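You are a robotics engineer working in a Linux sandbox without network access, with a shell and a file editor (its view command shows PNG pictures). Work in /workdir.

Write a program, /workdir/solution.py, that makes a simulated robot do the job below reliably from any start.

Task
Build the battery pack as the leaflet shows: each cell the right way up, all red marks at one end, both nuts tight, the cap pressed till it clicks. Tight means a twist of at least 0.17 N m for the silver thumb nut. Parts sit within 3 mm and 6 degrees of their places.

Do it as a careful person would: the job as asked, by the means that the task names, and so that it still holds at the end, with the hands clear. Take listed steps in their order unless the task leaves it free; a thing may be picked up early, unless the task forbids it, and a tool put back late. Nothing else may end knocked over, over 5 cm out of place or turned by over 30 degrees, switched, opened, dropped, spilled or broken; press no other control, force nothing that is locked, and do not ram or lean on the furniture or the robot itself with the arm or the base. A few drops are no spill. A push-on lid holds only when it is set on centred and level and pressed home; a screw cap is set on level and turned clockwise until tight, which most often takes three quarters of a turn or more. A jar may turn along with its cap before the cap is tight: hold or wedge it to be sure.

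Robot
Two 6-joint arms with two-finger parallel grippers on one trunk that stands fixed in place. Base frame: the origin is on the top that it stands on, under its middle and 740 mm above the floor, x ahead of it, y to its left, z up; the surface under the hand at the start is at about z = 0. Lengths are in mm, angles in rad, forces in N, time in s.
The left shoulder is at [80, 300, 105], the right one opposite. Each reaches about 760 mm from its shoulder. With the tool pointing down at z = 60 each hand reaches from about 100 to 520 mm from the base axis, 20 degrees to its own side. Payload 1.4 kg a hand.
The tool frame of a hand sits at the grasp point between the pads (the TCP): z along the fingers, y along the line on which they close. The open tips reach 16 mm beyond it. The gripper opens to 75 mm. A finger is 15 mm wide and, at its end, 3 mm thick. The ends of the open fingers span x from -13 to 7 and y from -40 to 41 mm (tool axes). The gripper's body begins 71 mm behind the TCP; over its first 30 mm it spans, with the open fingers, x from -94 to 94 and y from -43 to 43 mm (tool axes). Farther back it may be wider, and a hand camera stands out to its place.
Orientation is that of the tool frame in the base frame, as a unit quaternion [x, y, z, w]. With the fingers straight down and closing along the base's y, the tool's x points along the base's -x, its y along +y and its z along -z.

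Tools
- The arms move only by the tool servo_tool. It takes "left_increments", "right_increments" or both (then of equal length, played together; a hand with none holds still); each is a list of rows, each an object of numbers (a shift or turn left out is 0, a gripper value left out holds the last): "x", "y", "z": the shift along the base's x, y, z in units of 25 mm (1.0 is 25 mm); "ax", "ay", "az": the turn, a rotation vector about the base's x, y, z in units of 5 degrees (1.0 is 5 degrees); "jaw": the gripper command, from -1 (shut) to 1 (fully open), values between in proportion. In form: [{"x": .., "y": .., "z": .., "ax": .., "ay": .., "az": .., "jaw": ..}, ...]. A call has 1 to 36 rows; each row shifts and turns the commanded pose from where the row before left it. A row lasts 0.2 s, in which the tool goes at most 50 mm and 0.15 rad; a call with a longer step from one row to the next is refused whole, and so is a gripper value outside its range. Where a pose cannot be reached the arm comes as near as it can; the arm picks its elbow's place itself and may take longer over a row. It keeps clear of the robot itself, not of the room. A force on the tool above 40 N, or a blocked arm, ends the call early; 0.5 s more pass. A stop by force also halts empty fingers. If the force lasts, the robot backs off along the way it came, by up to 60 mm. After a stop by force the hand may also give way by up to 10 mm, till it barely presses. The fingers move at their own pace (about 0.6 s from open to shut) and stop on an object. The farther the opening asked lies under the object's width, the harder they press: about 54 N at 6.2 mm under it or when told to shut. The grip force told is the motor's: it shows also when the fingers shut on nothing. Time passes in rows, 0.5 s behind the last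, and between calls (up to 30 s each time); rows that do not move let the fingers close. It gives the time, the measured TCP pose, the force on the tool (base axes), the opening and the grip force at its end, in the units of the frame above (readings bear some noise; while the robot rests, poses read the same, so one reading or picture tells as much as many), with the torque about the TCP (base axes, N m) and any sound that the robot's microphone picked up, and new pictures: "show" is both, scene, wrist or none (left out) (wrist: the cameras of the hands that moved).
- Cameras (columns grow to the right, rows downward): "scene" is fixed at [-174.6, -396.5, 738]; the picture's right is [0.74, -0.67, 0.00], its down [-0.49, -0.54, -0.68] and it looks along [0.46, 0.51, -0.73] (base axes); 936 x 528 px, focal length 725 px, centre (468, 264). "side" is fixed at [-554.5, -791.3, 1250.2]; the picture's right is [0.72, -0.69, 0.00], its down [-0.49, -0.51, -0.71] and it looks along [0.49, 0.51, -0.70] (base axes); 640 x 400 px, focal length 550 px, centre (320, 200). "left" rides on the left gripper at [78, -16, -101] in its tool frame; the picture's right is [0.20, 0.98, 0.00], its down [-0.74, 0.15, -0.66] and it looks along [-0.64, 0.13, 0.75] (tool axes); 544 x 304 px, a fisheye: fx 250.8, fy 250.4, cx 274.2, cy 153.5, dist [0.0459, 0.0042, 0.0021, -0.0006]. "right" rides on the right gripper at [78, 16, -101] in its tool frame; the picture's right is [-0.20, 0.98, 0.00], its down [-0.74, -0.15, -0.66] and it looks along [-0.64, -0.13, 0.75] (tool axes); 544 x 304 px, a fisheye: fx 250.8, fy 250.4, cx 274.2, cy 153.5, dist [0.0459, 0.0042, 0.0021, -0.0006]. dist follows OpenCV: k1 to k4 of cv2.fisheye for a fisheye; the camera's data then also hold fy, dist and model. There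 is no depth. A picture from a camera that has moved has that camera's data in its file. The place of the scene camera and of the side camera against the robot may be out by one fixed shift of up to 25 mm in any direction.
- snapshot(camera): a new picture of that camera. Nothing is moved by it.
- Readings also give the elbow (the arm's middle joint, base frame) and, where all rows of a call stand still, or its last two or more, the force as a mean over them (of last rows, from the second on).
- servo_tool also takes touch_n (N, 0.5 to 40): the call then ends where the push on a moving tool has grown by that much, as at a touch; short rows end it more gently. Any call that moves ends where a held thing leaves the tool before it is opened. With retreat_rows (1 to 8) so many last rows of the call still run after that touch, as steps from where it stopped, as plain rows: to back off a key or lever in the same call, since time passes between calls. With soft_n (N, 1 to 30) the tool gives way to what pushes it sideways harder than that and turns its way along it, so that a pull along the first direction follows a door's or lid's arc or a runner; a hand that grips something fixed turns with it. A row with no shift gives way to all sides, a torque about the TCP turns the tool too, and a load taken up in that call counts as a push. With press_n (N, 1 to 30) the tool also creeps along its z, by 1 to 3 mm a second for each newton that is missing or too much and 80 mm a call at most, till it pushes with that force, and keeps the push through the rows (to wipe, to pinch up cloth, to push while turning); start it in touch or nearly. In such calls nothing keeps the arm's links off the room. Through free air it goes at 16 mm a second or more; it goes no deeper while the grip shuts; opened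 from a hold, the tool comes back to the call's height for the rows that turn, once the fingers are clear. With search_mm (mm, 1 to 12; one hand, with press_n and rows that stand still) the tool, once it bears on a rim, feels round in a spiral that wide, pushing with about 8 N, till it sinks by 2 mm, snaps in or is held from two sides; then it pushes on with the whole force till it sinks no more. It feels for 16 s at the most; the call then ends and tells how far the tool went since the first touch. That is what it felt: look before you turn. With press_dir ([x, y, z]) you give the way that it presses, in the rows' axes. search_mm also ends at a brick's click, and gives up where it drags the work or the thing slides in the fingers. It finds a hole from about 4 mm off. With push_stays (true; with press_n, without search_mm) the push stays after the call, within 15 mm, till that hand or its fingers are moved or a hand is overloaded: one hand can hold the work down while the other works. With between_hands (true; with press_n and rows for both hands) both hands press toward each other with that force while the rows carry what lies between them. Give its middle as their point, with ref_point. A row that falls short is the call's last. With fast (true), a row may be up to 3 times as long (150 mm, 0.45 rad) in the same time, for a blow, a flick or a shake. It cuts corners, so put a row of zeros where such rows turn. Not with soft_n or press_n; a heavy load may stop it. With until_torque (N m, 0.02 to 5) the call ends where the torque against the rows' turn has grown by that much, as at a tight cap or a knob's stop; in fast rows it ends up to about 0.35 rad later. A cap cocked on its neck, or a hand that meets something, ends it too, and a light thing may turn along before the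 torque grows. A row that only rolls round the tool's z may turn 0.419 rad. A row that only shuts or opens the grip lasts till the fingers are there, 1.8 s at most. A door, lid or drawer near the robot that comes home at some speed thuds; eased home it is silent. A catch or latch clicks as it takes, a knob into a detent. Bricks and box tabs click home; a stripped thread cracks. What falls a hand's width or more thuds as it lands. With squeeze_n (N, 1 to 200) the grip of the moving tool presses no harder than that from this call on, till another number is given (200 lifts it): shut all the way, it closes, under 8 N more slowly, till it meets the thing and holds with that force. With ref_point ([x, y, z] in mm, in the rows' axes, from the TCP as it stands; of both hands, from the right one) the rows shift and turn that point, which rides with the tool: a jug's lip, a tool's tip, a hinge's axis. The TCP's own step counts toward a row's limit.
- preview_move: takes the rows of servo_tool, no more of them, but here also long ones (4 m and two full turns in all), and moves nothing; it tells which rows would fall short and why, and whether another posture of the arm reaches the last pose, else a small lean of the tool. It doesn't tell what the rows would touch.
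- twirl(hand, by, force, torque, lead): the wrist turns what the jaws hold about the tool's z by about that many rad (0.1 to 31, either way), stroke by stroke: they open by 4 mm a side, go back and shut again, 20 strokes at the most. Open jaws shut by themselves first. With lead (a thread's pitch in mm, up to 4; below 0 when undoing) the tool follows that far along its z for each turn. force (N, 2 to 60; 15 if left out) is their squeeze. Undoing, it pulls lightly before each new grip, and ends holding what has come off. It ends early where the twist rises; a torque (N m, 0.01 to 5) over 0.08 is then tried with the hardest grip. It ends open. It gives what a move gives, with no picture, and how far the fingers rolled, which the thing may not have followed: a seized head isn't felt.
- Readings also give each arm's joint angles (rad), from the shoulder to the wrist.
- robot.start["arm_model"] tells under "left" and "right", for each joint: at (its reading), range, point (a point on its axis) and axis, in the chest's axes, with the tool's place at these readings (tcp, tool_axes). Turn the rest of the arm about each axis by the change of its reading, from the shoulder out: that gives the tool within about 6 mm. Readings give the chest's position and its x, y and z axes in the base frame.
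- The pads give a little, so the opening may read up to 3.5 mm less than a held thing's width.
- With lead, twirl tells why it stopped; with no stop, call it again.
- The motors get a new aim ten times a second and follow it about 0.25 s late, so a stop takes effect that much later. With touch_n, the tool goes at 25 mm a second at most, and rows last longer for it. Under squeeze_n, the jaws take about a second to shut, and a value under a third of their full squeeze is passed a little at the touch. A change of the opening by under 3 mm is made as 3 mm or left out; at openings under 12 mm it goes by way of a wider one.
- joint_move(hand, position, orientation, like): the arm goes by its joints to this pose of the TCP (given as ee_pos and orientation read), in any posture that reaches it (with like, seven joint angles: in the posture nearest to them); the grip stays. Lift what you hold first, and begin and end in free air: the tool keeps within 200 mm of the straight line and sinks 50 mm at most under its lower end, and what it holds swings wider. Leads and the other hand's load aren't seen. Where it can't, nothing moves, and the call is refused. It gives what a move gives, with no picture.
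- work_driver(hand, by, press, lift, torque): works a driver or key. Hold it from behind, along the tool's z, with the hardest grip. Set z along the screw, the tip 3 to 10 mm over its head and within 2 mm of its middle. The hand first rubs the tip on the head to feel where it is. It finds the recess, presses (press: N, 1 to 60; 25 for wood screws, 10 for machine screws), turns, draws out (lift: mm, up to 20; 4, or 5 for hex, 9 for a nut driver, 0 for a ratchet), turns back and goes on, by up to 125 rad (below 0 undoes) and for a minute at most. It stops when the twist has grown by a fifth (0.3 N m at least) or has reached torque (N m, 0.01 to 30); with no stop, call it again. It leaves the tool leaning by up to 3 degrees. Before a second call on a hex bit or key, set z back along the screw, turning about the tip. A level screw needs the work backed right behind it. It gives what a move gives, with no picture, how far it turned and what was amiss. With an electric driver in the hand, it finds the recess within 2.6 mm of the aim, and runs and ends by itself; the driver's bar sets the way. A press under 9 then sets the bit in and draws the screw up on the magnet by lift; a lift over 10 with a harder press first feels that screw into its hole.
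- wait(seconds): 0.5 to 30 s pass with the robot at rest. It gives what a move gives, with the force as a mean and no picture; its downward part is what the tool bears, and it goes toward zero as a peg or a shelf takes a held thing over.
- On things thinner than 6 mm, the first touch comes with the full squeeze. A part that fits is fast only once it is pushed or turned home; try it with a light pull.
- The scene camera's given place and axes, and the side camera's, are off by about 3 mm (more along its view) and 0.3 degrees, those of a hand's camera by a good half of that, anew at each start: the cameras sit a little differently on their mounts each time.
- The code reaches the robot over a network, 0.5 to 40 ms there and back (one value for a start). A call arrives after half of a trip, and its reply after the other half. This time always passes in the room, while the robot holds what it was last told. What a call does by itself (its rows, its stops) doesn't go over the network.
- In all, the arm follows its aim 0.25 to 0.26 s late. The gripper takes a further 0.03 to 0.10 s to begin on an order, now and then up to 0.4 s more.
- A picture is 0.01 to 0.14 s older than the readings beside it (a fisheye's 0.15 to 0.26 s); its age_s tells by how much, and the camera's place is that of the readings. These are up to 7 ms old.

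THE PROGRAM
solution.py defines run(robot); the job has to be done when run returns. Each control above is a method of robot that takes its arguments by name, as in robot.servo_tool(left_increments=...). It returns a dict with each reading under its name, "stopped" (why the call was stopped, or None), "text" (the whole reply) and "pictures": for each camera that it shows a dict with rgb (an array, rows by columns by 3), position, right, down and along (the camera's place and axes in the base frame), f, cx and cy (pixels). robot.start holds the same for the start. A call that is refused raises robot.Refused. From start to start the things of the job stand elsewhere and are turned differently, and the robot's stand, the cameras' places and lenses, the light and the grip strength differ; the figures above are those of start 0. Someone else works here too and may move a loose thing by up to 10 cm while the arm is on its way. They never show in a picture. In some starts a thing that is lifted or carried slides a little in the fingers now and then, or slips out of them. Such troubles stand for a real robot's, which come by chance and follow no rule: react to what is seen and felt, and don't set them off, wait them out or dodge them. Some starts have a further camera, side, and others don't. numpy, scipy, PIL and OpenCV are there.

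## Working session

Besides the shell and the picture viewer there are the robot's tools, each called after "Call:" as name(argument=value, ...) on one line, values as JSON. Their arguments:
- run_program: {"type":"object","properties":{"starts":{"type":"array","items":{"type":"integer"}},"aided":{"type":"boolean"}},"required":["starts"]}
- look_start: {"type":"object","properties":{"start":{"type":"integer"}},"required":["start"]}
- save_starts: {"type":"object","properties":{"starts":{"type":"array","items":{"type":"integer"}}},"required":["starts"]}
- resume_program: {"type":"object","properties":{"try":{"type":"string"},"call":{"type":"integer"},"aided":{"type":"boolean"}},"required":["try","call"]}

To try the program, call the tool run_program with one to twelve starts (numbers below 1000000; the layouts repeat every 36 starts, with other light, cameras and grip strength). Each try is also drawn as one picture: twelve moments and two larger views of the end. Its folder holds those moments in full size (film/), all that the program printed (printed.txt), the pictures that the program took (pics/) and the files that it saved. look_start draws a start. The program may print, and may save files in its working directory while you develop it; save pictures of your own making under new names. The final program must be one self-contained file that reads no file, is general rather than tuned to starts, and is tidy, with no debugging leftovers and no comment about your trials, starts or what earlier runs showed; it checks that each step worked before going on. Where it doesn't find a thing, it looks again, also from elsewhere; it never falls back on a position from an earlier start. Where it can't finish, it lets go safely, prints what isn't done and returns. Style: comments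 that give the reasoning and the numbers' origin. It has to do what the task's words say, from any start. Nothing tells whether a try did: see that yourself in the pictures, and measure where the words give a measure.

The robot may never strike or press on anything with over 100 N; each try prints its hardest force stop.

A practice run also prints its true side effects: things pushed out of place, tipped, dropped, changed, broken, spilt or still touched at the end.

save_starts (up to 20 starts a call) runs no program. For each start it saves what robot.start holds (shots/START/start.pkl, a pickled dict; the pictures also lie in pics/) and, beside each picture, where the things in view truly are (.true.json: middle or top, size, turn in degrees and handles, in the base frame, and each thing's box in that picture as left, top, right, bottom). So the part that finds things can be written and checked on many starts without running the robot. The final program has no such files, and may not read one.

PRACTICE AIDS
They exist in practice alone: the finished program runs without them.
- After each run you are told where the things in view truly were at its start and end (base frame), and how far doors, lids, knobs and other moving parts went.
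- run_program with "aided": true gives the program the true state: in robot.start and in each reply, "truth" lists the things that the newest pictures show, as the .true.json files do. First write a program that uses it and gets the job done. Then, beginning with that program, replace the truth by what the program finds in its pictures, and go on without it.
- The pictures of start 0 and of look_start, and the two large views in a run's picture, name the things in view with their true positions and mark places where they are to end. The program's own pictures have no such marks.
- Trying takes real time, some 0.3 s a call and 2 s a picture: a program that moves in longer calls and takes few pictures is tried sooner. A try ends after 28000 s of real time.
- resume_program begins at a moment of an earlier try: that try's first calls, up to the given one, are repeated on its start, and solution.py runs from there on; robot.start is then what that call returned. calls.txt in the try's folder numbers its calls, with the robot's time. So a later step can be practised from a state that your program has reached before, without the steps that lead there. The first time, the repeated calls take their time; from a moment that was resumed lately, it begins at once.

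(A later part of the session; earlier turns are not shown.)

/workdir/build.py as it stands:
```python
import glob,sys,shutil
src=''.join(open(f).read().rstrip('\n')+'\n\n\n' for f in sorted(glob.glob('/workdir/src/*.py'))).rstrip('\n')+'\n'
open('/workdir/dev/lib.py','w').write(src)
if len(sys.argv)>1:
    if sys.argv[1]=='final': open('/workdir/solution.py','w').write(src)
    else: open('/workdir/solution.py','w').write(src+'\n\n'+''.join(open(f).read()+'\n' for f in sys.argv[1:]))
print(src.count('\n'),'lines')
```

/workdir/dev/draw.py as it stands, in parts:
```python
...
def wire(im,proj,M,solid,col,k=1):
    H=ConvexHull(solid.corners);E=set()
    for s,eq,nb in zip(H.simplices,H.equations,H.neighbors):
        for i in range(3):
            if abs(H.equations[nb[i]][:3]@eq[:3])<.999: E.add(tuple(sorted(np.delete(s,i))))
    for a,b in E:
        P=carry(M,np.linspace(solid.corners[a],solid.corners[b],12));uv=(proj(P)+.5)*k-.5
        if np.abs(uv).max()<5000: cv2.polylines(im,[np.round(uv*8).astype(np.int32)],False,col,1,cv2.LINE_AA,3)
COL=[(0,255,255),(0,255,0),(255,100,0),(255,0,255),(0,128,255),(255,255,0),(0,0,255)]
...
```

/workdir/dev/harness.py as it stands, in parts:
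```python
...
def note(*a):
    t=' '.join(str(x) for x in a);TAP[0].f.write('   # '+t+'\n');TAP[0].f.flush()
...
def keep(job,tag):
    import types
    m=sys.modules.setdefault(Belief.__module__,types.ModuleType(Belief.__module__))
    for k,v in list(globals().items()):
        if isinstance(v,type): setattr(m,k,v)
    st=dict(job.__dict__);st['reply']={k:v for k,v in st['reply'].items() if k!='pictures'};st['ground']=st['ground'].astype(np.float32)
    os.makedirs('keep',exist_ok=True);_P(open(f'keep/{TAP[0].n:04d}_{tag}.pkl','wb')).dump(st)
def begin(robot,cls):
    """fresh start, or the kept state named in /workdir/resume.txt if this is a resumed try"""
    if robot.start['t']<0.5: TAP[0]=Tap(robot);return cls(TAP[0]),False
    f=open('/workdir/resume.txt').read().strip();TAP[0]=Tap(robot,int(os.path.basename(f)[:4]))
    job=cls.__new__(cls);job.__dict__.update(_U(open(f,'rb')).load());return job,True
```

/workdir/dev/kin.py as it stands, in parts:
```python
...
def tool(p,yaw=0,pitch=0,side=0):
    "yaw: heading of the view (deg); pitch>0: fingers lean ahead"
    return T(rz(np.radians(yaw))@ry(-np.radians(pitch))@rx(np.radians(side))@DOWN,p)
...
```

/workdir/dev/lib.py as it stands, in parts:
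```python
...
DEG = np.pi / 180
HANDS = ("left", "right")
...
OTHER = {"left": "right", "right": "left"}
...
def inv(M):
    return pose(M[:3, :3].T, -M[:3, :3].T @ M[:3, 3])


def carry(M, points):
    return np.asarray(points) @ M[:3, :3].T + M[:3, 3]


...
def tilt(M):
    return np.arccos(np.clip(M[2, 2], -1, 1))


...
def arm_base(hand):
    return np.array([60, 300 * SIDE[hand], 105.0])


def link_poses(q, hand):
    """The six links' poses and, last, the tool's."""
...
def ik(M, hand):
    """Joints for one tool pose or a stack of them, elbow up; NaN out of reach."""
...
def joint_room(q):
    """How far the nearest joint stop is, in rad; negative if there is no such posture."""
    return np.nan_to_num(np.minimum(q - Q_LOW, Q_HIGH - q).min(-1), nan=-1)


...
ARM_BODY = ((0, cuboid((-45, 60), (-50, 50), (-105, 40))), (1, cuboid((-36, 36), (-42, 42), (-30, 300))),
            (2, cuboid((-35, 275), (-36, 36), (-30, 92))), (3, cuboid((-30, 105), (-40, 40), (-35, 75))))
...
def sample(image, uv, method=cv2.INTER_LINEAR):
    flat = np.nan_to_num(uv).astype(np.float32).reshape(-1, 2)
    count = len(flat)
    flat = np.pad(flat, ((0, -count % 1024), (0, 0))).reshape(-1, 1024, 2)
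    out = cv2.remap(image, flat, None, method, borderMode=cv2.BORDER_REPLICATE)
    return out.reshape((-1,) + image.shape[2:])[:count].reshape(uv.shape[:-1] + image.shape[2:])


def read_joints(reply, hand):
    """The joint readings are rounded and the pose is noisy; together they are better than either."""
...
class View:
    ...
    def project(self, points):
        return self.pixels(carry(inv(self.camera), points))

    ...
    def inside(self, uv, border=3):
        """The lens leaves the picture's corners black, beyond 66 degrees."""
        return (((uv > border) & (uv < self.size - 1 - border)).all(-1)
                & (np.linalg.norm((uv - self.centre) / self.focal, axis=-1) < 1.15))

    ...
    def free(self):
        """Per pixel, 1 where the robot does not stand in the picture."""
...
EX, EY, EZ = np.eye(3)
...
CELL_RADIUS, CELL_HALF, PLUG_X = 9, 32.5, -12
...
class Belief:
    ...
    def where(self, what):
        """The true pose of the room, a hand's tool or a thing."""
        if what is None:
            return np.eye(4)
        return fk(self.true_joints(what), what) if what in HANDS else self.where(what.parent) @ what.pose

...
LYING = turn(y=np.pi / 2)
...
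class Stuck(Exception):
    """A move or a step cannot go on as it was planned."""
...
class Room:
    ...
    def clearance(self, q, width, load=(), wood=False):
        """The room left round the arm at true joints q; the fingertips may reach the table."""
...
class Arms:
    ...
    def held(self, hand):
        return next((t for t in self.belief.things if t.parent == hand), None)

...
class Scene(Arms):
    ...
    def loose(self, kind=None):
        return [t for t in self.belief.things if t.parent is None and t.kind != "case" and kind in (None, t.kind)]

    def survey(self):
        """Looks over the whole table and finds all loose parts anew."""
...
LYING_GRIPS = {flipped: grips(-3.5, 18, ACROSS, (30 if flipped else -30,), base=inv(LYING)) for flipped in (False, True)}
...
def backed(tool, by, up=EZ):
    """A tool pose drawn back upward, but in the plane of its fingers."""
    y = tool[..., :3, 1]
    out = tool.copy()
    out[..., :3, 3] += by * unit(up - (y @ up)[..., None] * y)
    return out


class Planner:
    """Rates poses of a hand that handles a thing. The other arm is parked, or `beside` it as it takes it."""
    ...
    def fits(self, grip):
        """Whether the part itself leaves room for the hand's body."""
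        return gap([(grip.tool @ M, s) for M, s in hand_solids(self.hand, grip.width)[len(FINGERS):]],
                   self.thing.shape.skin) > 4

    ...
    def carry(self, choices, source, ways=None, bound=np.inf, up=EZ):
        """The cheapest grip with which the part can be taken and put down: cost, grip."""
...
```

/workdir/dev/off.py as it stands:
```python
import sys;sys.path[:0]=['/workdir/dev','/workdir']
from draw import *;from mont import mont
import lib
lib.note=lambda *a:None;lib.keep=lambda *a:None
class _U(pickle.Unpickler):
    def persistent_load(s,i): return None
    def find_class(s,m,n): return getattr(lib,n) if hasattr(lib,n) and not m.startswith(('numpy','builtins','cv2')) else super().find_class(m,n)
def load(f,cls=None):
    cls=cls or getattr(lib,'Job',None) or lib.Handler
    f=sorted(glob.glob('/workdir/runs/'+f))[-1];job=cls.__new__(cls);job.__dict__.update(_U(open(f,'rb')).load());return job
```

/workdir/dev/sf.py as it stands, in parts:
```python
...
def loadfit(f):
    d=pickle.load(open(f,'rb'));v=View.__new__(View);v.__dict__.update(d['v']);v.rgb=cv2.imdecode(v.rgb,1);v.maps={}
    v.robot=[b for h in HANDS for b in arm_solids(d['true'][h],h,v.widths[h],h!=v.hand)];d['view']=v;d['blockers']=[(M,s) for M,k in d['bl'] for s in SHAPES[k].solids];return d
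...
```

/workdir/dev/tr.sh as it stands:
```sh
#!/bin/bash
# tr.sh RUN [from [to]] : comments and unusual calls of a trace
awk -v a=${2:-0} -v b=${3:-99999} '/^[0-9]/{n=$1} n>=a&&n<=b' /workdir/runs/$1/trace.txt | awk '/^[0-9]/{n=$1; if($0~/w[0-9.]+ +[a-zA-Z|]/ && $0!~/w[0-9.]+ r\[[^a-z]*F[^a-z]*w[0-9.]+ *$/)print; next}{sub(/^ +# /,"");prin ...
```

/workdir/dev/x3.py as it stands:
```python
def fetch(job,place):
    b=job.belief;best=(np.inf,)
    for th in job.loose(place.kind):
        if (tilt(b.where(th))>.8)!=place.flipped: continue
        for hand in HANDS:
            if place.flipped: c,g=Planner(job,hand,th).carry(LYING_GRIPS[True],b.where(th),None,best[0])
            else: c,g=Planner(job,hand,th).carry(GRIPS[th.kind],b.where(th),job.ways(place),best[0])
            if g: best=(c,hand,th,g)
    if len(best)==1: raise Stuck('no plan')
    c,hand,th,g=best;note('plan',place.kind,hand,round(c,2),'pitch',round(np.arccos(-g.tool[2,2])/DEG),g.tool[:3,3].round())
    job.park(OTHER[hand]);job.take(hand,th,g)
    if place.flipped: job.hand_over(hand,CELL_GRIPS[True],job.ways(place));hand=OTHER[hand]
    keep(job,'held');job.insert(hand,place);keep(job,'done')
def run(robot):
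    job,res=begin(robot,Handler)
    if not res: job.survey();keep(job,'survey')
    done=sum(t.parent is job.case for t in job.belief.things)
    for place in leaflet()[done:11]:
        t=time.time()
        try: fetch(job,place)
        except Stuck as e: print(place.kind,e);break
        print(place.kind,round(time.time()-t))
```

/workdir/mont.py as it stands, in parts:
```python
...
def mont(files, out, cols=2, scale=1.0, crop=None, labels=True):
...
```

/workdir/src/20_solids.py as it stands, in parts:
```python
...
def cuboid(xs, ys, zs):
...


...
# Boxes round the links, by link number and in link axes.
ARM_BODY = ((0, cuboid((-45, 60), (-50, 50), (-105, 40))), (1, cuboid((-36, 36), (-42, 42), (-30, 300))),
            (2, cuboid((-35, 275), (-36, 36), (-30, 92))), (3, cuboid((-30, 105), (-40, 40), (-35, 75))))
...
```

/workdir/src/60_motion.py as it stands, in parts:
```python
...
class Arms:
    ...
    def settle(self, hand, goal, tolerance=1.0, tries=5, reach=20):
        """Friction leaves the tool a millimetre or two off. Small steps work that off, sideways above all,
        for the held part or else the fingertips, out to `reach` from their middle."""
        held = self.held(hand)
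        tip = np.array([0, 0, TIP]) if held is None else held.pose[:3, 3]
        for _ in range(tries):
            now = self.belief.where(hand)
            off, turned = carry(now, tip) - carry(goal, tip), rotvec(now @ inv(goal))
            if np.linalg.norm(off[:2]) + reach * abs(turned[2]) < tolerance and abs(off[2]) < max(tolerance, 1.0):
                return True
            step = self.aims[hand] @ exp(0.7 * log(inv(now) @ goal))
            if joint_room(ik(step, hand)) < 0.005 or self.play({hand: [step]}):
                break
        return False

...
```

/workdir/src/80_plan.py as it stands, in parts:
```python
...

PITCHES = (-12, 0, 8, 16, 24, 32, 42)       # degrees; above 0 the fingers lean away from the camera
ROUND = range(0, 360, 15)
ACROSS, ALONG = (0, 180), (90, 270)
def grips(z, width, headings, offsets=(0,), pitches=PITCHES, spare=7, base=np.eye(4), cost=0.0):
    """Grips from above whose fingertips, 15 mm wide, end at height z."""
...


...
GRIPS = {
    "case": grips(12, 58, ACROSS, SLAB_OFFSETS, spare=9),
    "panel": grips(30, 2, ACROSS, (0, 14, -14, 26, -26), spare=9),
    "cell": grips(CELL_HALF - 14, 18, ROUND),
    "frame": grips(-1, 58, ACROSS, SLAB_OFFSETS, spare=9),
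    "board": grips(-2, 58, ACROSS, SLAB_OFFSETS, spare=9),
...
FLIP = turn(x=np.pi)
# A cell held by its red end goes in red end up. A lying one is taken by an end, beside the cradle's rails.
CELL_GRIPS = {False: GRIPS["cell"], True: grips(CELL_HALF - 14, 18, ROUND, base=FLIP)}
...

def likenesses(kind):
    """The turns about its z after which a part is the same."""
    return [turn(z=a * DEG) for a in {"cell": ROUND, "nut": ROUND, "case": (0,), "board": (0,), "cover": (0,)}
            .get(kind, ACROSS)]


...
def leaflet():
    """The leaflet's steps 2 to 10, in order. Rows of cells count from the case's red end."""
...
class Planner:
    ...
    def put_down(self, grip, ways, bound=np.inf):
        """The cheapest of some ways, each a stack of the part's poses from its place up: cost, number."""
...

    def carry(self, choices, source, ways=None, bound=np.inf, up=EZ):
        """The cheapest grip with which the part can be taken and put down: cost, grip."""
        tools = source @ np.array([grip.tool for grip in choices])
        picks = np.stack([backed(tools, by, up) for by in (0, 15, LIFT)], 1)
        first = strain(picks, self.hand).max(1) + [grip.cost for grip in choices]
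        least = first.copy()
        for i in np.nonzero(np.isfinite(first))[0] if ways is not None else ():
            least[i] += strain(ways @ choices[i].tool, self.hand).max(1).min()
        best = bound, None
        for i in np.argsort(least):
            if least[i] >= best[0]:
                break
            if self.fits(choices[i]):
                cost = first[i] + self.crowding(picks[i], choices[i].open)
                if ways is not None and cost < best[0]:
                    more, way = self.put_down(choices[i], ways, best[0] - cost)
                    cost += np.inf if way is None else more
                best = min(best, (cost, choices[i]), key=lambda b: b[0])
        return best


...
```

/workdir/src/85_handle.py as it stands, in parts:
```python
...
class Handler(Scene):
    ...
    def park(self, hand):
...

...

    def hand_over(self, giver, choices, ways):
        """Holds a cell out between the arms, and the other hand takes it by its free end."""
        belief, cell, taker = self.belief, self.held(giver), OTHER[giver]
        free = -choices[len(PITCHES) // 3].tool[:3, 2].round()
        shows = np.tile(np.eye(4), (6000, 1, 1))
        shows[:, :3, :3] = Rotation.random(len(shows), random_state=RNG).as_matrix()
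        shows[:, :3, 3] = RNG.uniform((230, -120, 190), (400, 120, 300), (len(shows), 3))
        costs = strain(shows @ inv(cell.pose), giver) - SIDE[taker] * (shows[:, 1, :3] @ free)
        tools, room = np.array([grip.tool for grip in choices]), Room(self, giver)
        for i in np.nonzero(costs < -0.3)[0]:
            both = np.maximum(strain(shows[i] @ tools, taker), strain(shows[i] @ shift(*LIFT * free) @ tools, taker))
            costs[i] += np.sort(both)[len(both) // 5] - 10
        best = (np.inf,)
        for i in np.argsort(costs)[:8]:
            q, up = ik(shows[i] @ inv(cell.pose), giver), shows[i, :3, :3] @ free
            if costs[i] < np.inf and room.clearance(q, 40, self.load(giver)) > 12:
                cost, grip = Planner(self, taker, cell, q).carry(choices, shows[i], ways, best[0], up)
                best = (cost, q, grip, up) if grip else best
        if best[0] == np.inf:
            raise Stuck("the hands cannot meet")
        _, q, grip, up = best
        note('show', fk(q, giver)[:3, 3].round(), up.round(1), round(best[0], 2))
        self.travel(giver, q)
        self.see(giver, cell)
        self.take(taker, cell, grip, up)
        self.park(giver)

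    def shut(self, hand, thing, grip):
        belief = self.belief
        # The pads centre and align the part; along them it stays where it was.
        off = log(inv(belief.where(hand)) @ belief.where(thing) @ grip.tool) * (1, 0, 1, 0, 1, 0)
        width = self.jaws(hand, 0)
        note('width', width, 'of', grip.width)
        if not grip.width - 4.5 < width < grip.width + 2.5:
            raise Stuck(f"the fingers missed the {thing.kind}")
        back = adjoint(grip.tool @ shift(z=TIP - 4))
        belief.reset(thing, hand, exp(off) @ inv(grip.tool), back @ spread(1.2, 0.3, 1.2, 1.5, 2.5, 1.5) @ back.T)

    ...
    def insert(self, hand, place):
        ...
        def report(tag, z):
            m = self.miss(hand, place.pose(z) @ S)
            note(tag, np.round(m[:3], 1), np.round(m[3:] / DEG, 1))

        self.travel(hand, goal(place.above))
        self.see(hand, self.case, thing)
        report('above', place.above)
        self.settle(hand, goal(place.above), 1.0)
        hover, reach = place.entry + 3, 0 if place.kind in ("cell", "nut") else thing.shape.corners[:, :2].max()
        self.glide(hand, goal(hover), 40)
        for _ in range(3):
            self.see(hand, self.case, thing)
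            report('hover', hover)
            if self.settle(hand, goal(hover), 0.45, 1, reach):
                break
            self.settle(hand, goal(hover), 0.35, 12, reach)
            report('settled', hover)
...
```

```bash
cd /workdir/dev; ../dev/tr.sh 015_start1 | grep -v 'fit.* ok'; python3 - <<'E'
from off import *
job=load('015_start1/keep/*done*');b=job.belief
cell=job.loose('cell')[0];M=b.where(cell);print(M.round(1))
P=Planner(job,'left',cell)
for g in LYING_GRIPS[True]:
    T=M@g.tool;qs=[ik(backed(T,by),'left') for by in(0,42)];print((qs[0]/DEG).round(),[joint_room(q).round(2) for q in qs],P.fits(g),[round(P.room.clearance(q,g.open),1) for q in qs if joint_room(q)>0])
E
```

```text
 plan cell left 2.06 pitch 98 [-13.   0.  26.]
284 grip miss [ 0.  -0.1  0.7]
285 width 16.8 of 18
287 show [297.  91. 291.] [-0.2 -1.   0. ] 0.28
296 grip miss [-0.5  0.7  0.2]
297 width 16.9 of 18
303 above [ 0.9 -0.5  0.1] [ 0.2 -0.  -0.1]
306 hover [ 0.7 -0.7 -3. ] [ 0.5 -0.4 -0.1]
319 settled [ 0.5 -0.3 -1.5] [-0.  -0.2 -0.1]
320 hover [ 0.3 -1.1 -1.3] [-0.1 -0.2 -0. ]
333 settled [0.2 0.7 0.3] [ 0.2 -0.1  0.2]
334 hover [-0.   0.7  0.4] [ 0.3 -0.1  0.2]
341 settled [ 0.2 -0.2  0.1] [-0.1  0.   0. ]
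342 down [ 0.1 -0.1  0. ] [-0.1  0.1  0. ]
343 down [-0.1 -0.4  1.6] [-0.2  0.2  0. ]
347 seated [-0.1 -0.1  0.3] [ 0.1 -0.1 -0. ]
[[ -0.   -0.1  -1.  232.4]
 [ -0.   -1.    0.1 262.7]
 [ -1.    0.    0.   11.7]
 [  0.    0.    0.    1. ]]
[-20. -56.  70.  64.   3. 167.] [np.float64(-0.86), np.float64(-0.86)] True []
[-16. -38.  63.  65.  -0. 172.] [np.float64(-0.93), np.float64(-0.94)] True []
[-14. -27.  57.  68.  -1. 173.] [np.float64(-0.96), np.float64(-0.97)] True []
[-13. -17.  52.  72.  -2. 175.] [np.float64(-0.99), np.float64(-0.99)] True []
[-12.  -8.  46.  76.  -2. 176.] [np.float64(-1.01), np.float64(-1.01)] True []
[-11.   1.  41.  81.  -2. 176.] [np.float64(-1.02), np.float64(-1.02)] True []
[-11.  11.  34.  87.  -3. 177.] [np.float64(-1.03), np.float64(-1.03)] True []
[-11.  -0.  42.  61.  -1.  -4.] [np.float64(0.48), np.float64(0.3)] True [np.float64(-9.1), 18.0]
[-12. -14.  50.  54.  -0.  -5.] [np.float64(0.6), np.float64(0.41)] True [np.float64(-20.9), np.float64(1.5)]
[-13. -24.  55.  50.   1.  -5.] [np.float64(0.51), np.float64(0.46)] True [np.float64(-19.5), np.float64(-11.6)]
[-14. -34.  61.  48.   2.  -6.] [np.float64(0.43), np.float64(0.51)] True [np.float64(-15.6), np.float64(-20.8)]
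[-15. -46.  65.  46.   3.  -7.] [np.float64(0.34), np.float64(0.51)] True [np.float64(-15.3), np.float64(-15.9)]
[-17. -58.  70.  46.   5.  -9.] [np.float64(0.26), np.float64(0.43)] True [np.float64(-20.2), np.float64(-15.6)]
[-23. -75.  75.  49.  10. -12.] [np.float64(0.17), np.float64(0.3)] True [np.float64(-22.5), np.float64(-16.8)]
```

```bash
cd /workdir; python3 - <<'E'
p='src/80_plan.py';s=open(p).read()
s=s.replace("PITCHES = (-12, 0, 8, 16, 24, 32, 42) ","PITCHES = (0, 8, 16, 24, 32, 42, -12, -24)")
open(p,'w').write(s)
p='src/85_handle.py';s=open(p).read()
s=s.replace("free = -choices[len(PITCHES) // 3].tool[:3, 2].round()","free = -choices[0].tool[:3, 2]")
s=s.replace("place.entry + 3, 0 if","place.entry + 3.5, 0 if")
open(p,'w').write(s)
p='src/60_motion.py';s=open(p).read()
s=s.replace("abs(off[2]) < max(tolerance, 1.0)","abs(off[2]) < max(tolerance, 1.3)")
open(p,'w').write(s)
E
python3 build.py dev/harness.py dev/x3.py; ls /workdir/runs/015_start1/keep/*done* | tail -1 | tee resume.txt
```

```text
1706 lines
/workdir/runs/015_start1/keep/0347_done.pkl
```

Call:
resume_program(try="015_start1", call=347)

```text
start 1: the program ran to its end; ended at 519 s after 0 calls; force stops 0; side effects: none; picture: runs/016_start1/film.png
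truly, at the start (base frame, mm): cell case middle [349.0, 21.0, 51.0], turned -170.0 degrees; teal cell middle [226.0, 343.0, 33.0], turned -61.0 degrees; teal cell middle [335.0, 249.0, 39.0], turned -79.0 degrees; teal cell middle [244.0, 260.0, 15.0], turned -97.0 degrees; teal cell middle [239.0, 216.0, 15.0], turned -97.0 degrees; teal cell middle [344.0, 205.0, 39.0], turned -79.0 degrees; teal cell middle [353.0, 161.0, 39.0], turned -79.0 degrees; teal cell middle [232.0, 169.0, 15.0], turned -97.0 degrees; teal cell middle [227.0, 126.0, 15.0], turned -97.0 degrees; yellow side panel middle [434.0, 235.0, 31.0], turned -102.0 degrees; yellow side panel middle [473.0, 227.0, 31.0], turned -102.0 degrees; white cell frame middle [221.0, -210.0, 16.0], turned -47.0 degrees; red contact plate middle [346.0, -87.0, 6.0], turned 131.0 degrees; blue bridge plate middle [124.0, 6.0, 6.0], turned -178.0 degrees; black contact plate middle [480.0, -4.0, 6.0], turned 71.0 degrees; green balance board middle [350.0, -221.0, 18.0], turned -77.0 degrees
truly, at the end (base frame, mm): cell case middle [349.0, 21.0, 51.0], turned -170.0 degrees; teal cell middle [335.0, 30.0, 37.0], turned -141.0 degrees; teal cell middle [382.0, 39.0, 37.0], turned -98.0 degrees; teal cell middle [244.0, 261.0, 15.0], turned -97.0 degrees; teal cell middle [311.0, 27.0, 37.0], turned 96.0 degrees; teal cell middle [387.0, 15.0, 37.0], turned 52.0 degrees; teal cell middle [340.0, 7.0, 37.0], turned -143.0 degrees; teal cell middle [363.0, 11.0, 37.0], turned -72.0 degrees; teal cell middle [358.0, 35.0, 37.0], turned 2.0 degrees; yellow side panel middle [352.0, -4.0, 37.0], turned -170.0 degrees; yellow side panel middle [344.0, 46.0, 37.0], turned -170.0 degrees; white cell frame middle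 [221.0, -210.0, 16.0], turned -47.0 degrees; red contact plate middle [346.0, -87.0, 6.0], turned 131.0 degrees; blue bridge plate middle [124.0, 6.0, 6.0], turned -178.0 degrees; black contact plate middle [480.0, -4.0, 6.0], turned 71.0 degrees; green balance board middle [350.0, -221.0, 18.0], turned -77.0 degrees
cell no plan
```

```bash
cd /workdir/dev; python3 - <<'E'
from off import *
from sf import loadfit
job=load('015_start1/keep/*done*');b=job.belief
cell=job.loose('cell')[0];M=b.where(cell);P=Planner(job,'left',cell)
for g in LYING_GRIPS[True][8:]:
    q=ik(M@g.tool,'left');print((q/DEG).round(),joint_room(ik(backed(M@g.tool,42),'left')).round(2),round(P.room.clearance(q,g.open),1))
ims=[]
for f in sorted(glob.glob('../runs/01[35]_start1/fits/*.pkl')+glob.glob('../runs/009_start[13]/fits/*.pkl')):
    d=loadfit(f);v=d['view'];
    for h in HANDS:
        c=arm_base(h)+(20,0,-20);uv=v.project(c[None]);dist=np.linalg.norm(v.camera[:3,3]-c)
        if v.inside(uv,45)[0] and dist<480 and carry(inv(v.camera),c)[2]>0 and sample(v.free(),uv)[0]<2:
            im=cv2.resize(v.rgb[...,::-1],None,fx=2,fy=2,interpolation=cv2.INTER_CUBIC);L=link_poses(d['true'][h],h)
            for k,s in ARM_BODY[:2]: wire(im,v.project,L[k],s,COL[k],2)
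            ims.append(cv2.getRectSubPix(im,(440,400),tuple(map(float,uv[0]*2))))
print(len(ims))
j=json.load(open('../start0/pics/000_scene.json'));print(j.keys())
st=pickle.load(open('../shots/1/start.pkl','rb'))
for cam in('scene','side'):
  if cam in st['pictures']:
    p=st['pictures'][cam];R=np.array([p[k] for k in('right','down','along')]);k=4
    def proj(P): l=(P-np.array(p['position']))@R.T;return l[:,:2]/l[:,2:]*p['f']+(p['cx'],p['cy'])
    im=cv2.resize(p['rgb'][...,::-1],None,fx=k,fy=k,interpolation=cv2.INTER_CUBIC);L=link_poses(read_joints(st,'left'),'left')
    for kk,s in ARM_BODY[:2]: wire(im,proj,L[kk],s,COL[kk],k)
    ims=[cv2.resize(cv2.getRectSubPix(im,(660,600),tuple(map(float,proj(arm_base('left')[None]-(0,0,20))[0]*k))),(440,400))]+ims
mont(ims[:2]+ims[2::max(1,len(ims)//6)][:6],'/workdir/v/a.png',4,1)
E
```

```text
[-12. -14.  50.  54.  -0.  -5.] 0.41 -20.9
[-13. -24.  55.  50.   1.  -5.] 0.46 -19.5
[-14. -34.  61.  48.   2.  -6.] 0.51 -15.6
[-15. -46.  65.  46.   3.  -7.] 0.51 -15.3
[-17. -58.  70.  46.   5.  -9.] 0.43 -20.2
[-23. -75.  75.  49.  10. -12.] 0.3 -22.5
[-11.  -0.  42.  61.  -1.  -4.] 0.3 -9.1
[-11.  12.  34.  68.  -1.  -3.] 0.18 -1.7
8
dict_keys(['position', 'right', 'down', 'along', 'f', 'cx', 'cy', 'age_s'])
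```

View /workdir/v/a.png

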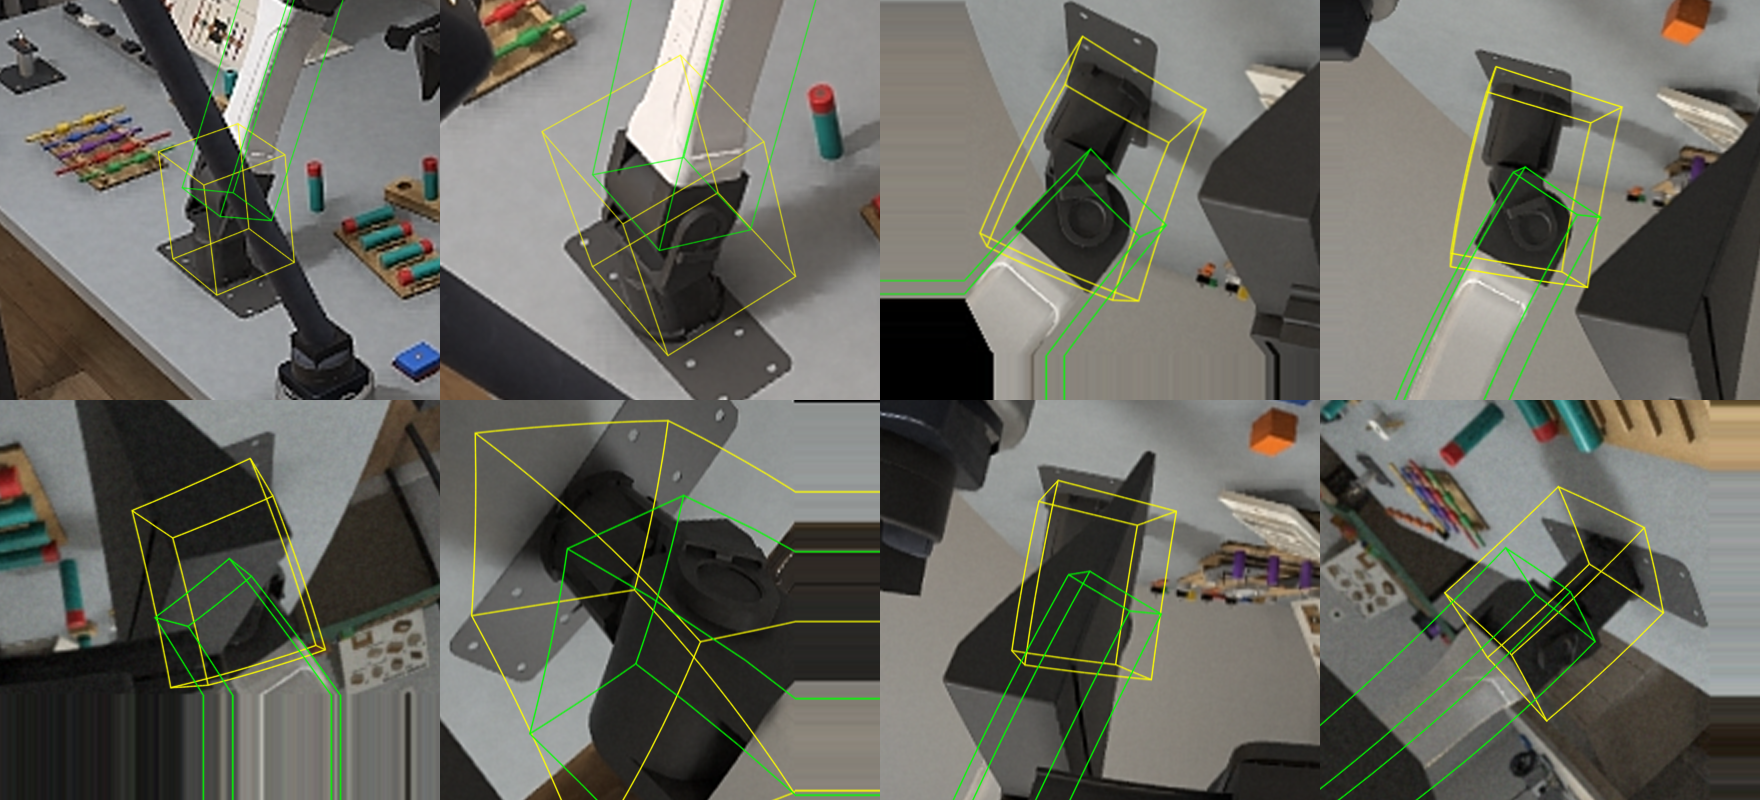

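```bash
cd /workdir; python3 - <<'E'
p='src/20_solids.py';s=open(p).read()
s=s.replace("cuboid((-45, 60), (-50, 50), (-105, 40))","cuboid((-40, 54), (-44, 44), (-105, 36))");open(p,'w').write(s)
p='src/80_plan.py';s=open(p).read()
a=s.index('# A cell held by its red');b=s.index('def likenesses')
s=s[:a]+'''# Cells are held at the red end (1) or the other (-1). A lying one is taken beyond the cradle's rails.
END_GRIPS = {1: GRIPS["cell"], -1: grips(CELL_HALF - 14, 18, ROUND, base=FLIP)}
SIDE_GRIPS = {end: grips(-3.5, 18, ACROSS, (30 * end,), base=inv(LYING)) for end in (1, -1)}


'''+s[b:]
s=s.replace('''    def carry(self, choices''','''    def serves(self, choices, ways):
        """The least cost of putting a cell in, however it came into the hand."""
        return min(grip.cost + self.put_down(grip, ways)[0] for grip in choices[:len(PITCHES)])

    def carry(self, choices''')
open(p,'w').write(s)
p='src/85_handle.py';s=open(p).read()
s=s.replace('''    def hand_over(self, giver, choices, ways):''','''    def hand_over(self, giver, end, ways):''')
s=s.replace("        free = -choices[0].tool[:3, 2]\n","        choices, free = END_GRIPS[end], end * EZ\n")
s=s.replace('''    def shut(self''','''    def bring(self, place):
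        """Takes a part for a place, in a grip that it can be put in with. Returns the hand that holds it."""
        ways, need, best = self.ways(place), -1 if place.flipped else 1, (np.inf,)
        serves = {}
        for thing, hand in itertools.product(self.loose(place.kind), HANDS):
            M, planner = self.belief.where(thing), Planner(self, hand, thing)
            lying = thing.kind == "cell" and tilt(M) > 0.8
            plans = [] if lying or place.flipped else [(0, GRIPS[thing.kind], 0)]
            if thing.kind == "cell":
                serves = serves or {h: Planner(self, h, thing).serves(END_GRIPS[need], ways) for h in HANDS}
                # Each hand-over changes the hand and the end that is held. Standing cells are kept for
                # the places that need none.
                for end, choices in (SIDE_GRIPS if lying else {1: END_GRIPS[1]}).items():
                    passes = 2 if end == need else 1
                    plans.append((4 * passes + 4 * (lying != place.flipped)
                                  + serves[OTHER[hand] if passes == 1 else hand], choices, passes))
            for extra, choices, passes in plans:
                cost, grip = planner.carry(choices, M, None if passes else ways, best[0] - extra)
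                if grip:
                    best = (cost + extra, hand, thing, grip, passes)
        if best[0] == np.inf:
            raise Stuck("no plan")
        _, hand, thing, grip, passes = best
        note('plan', place.kind, hand, round(best[0], 2), passes, 'pitch', round(np.arccos(-grip.tool[2, 2]) / DEG), grip.tool[:3, 3].round())
        self.park(OTHER[hand])
        self.take(hand, thing, grip)
        for left in reversed(range(passes)):
            self.hand_over(hand, -need if left else need, None if left else ways)
            hand = OTHER[hand]
        return hand

    def shut(self''')
open(p,'w').write(s)
E
cat > dev/x3.py <<'E'
def run(robot):
    job,res=begin(robot,Handler)
    if not res: job.survey();keep(job,'survey')
    done=sum(t.parent is job.case for t in job.belief.things)
    for place in leaflet()[done:11]:
        t=time.time()
        try:
            hand=next((h for h in HANDS if job.held(h)),None) or job.bring(place)
            keep(job,'held');job.insert(hand,place);keep(job,'done')
        except Stuck as e: print(place.kind,e);break
        print(place.kind,round(time.time()-t))
E
python3 build.py dev/harness.py dev/x3.py; cd dev;  python3 - <<'E'
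from off import *
job=load('015_start1/keep/*done*');b=job.belief
class Stop(Exception):pass
def take(*a): raise Stop
job.take=take;job.park=lambda h:0;lib.note=print
for place in leaflet()[9:]:
    t=time.time()
    try: job.bring(place)
    except Stop: pass
    except Stuck as e: print(place.kind,e)
E
```

```text
1741 lines
plan cell left 14.09 2 pitch 82 [-13.  -0. -26.]
plan frame right 0.49 0 pitch 16 [ 6. -0. 16.]
plan red plate right 0.86 0 pitch 16 [-6.  0. 21.]
plan blue plate left 1.02 0 pitch 16 [ 6. -0. 21.]
plan black plate right 1.55 0 pitch 24 [-8.  0. 21.]
plan board right 2.07 0 pitch 16 [-8. -0. 15.]
plan cover right 0.5 0 pitch 16 [20. -0. 18.]
nut no plan
plan nut left 0.4 0 pitch 0 [ 1.  1. 17.]
plan cap left 0.29 0 pitch 16 [ 6. -0. 20.]
```

Call:
resume_program(try="015_start1", call=347)

```text
start 1: the program ran to its end; ended at 594 s after 36 calls; force stops 0; side effects: bp cell2 is still touched; picture: runs/017_start1/film.png
truly, at the start (base frame, mm): cell case middle [349.0, 21.0, 51.0], turned -170.0 degrees; teal cell middle [226.0, 343.0, 33.0], turned -61.0 degrees; teal cell middle [335.0, 249.0, 39.0], turned -79.0 degrees; teal cell middle [244.0, 260.0, 15.0], turned -97.0 degrees; teal cell middle [239.0, 216.0, 15.0], turned -97.0 degrees; teal cell middle [344.0, 205.0, 39.0], turned -79.0 degrees; teal cell middle [353.0, 161.0, 39.0], turned -79.0 degrees; teal cell middle [232.0, 169.0, 15.0], turned -97.0 degrees; teal cell middle [227.0, 126.0, 15.0], turned -97.0 degrees; yellow side panel middle [434.0, 235.0, 31.0], turned -102.0 degrees; yellow side panel middle [473.0, 227.0, 31.0], turned -102.0 degrees; white cell frame middle [221.0, -210.0, 16.0], turned -47.0 degrees; red contact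 plate middle [346.0, -87.0, 6.0], turned 131.0 degrees; blue bridge plate middle [124.0, 6.0, 6.0], turned -178.0 degrees; black contact plate middle [480.0, -4.0, 6.0], turned 71.0 degrees; green balance board middle [350.0, -221.0, 18.0], turned -77.0 degrees
truly, at the end (base frame, mm): cell case middle [349.0, 21.0, 51.0], turned -170.0 degrees; teal cell middle [335.0, 30.0, 37.0], turned -141.0 degrees; teal cell middle [382.0, 39.0, 37.0], turned -98.0 degrees; teal cell middle [369.0, 32.0, 241.0], turned 48.0 degrees; teal cell middle [311.0, 27.0, 37.0], turned 96.0 degrees; teal cell middle [387.0, 15.0, 37.0], turned 52.0 degrees; teal cell middle [340.0, 7.0, 37.0], turned -143.0 degrees; teal cell middle [363.0, 11.0, 37.0], turned -72.0 degrees; teal cell middle [358.0, 35.0, 37.0], turned 2.0 degrees; yellow side panel middle [352.0, -4.0, 37.0], turned -170.0 degrees; yellow side panel middle [344.0, 46.0, 37.0], turned -170.0 degrees; white cell frame middle [221.0, -210.0, 16.0], turned -47.0 degrees; red contact plate middle [346.0, -87.0, 6.0], turned 131.0 degrees; blue bridge plate middle [124.0, 6.0, 6.0], turned -178.0 degrees; black contact plate middle [480.0, -4.0, 6.0], turned 71.0 degrees; green balance board middle [350.0, -221.0, 18.0], turned -77.0 degrees
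cell a pose is out of reach
```

```bash
cd /workdir; dev/tr.sh 017_start1 | tail -14; tail -8 runs/017_start1/trace.txt | cut -c1-150; python3 dev/sf.py 017_start1 k=1.5 w=300 h=250 c=4 3 4 5 6 7 8 9 10
```

```text
359 fit2 l cell q0.71 n65 ok d[-0.0,-0.1,-0.3] [0.3,-0.8,0.0] sd[1.8,0.8,1.2]
359 show [353. 137. 272.] [-0.1 -1.   0.1] 0.0
361 fit3 l cell q0.80 n65 ok d[-0.4,0.1,0.2] [-0.0,-0.0,0.0] sd[0.7,0.2,0.4]
363 fit4 r cell q0.76 n48 ok d[-2.0,0.6,-0.4] [-0.0,0.4,0.1] sd[1.6,2.5,1.3]
365 fit5 r cell q0.73 n60 ok d[-0.2,0.3,0.5] [-0.0,0.1,0.0] sd[1.0,0.9,1.1]
367 grip miss [-0.1 -0.5 -0.1]
368 width 16.8 of 18
371 fit6 r cell q0.88 n48 ok d[-1.1,0.1,0.1] [0.1,1.4,0.0] sd[1.6,0.7,1.3]
372 show [366.  -3. 240.] [-0.1  1.   0.1] 0.99
374 fit7 r cell q0.90 n46 ok d[-0.1,-0.2,0.1] [-0.1,-0.2,-0.0] sd[0.6,0.2,0.9]
376 fit8 l cell q0.87 n48 ok d[-0.5,0.0,0.1] [-0.1,-0.3,-0.0] sd[1.7,1.9,1.4]
378 fit9 l cell q0.85 n48 ok d[-0.2,-0.1,-0.6] [-0.0,-0.0,0.0] sd[1.0,0.6,1.1]
381 grip miss [-0.5  0.9 -0.6]
382 width 16.8 of 18
   # fit9 l cell q0.85 n48 ok d[-0.2, -0.1, -0.6] [-0.0, -0.0, 0.0] sd[1.0, 0.6, 1.1]
379 t589.8 bring>hand_over>take>glide n3  l[350.0, 70.9, 253.3] F[-2, 0, 0] w31.8  
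380 t590.5 bring>hand_over>take>settle n1  l[350.6, 67.3, 255.9] F[1, 1, 1] w31.8  
381 t591.3 bring>hand_over>take>settle n1  l[350.9, 66.7, 253.7] F[-1, 0, -2] w31.8  
   # grip miss [-0.5  0.9 -0.6]
382 t592.4 bring>hand_over>take>shut>jaws n2  l[350.6, 66.6, 253.8] F[1, 1, 0] w16.8  
   # width 16.8 of 18
383 t593.6 bring>hand_over>take>jaws n2  r[361.1, -7.6, 250.3] F[0, 1, -1] w39.8  
```

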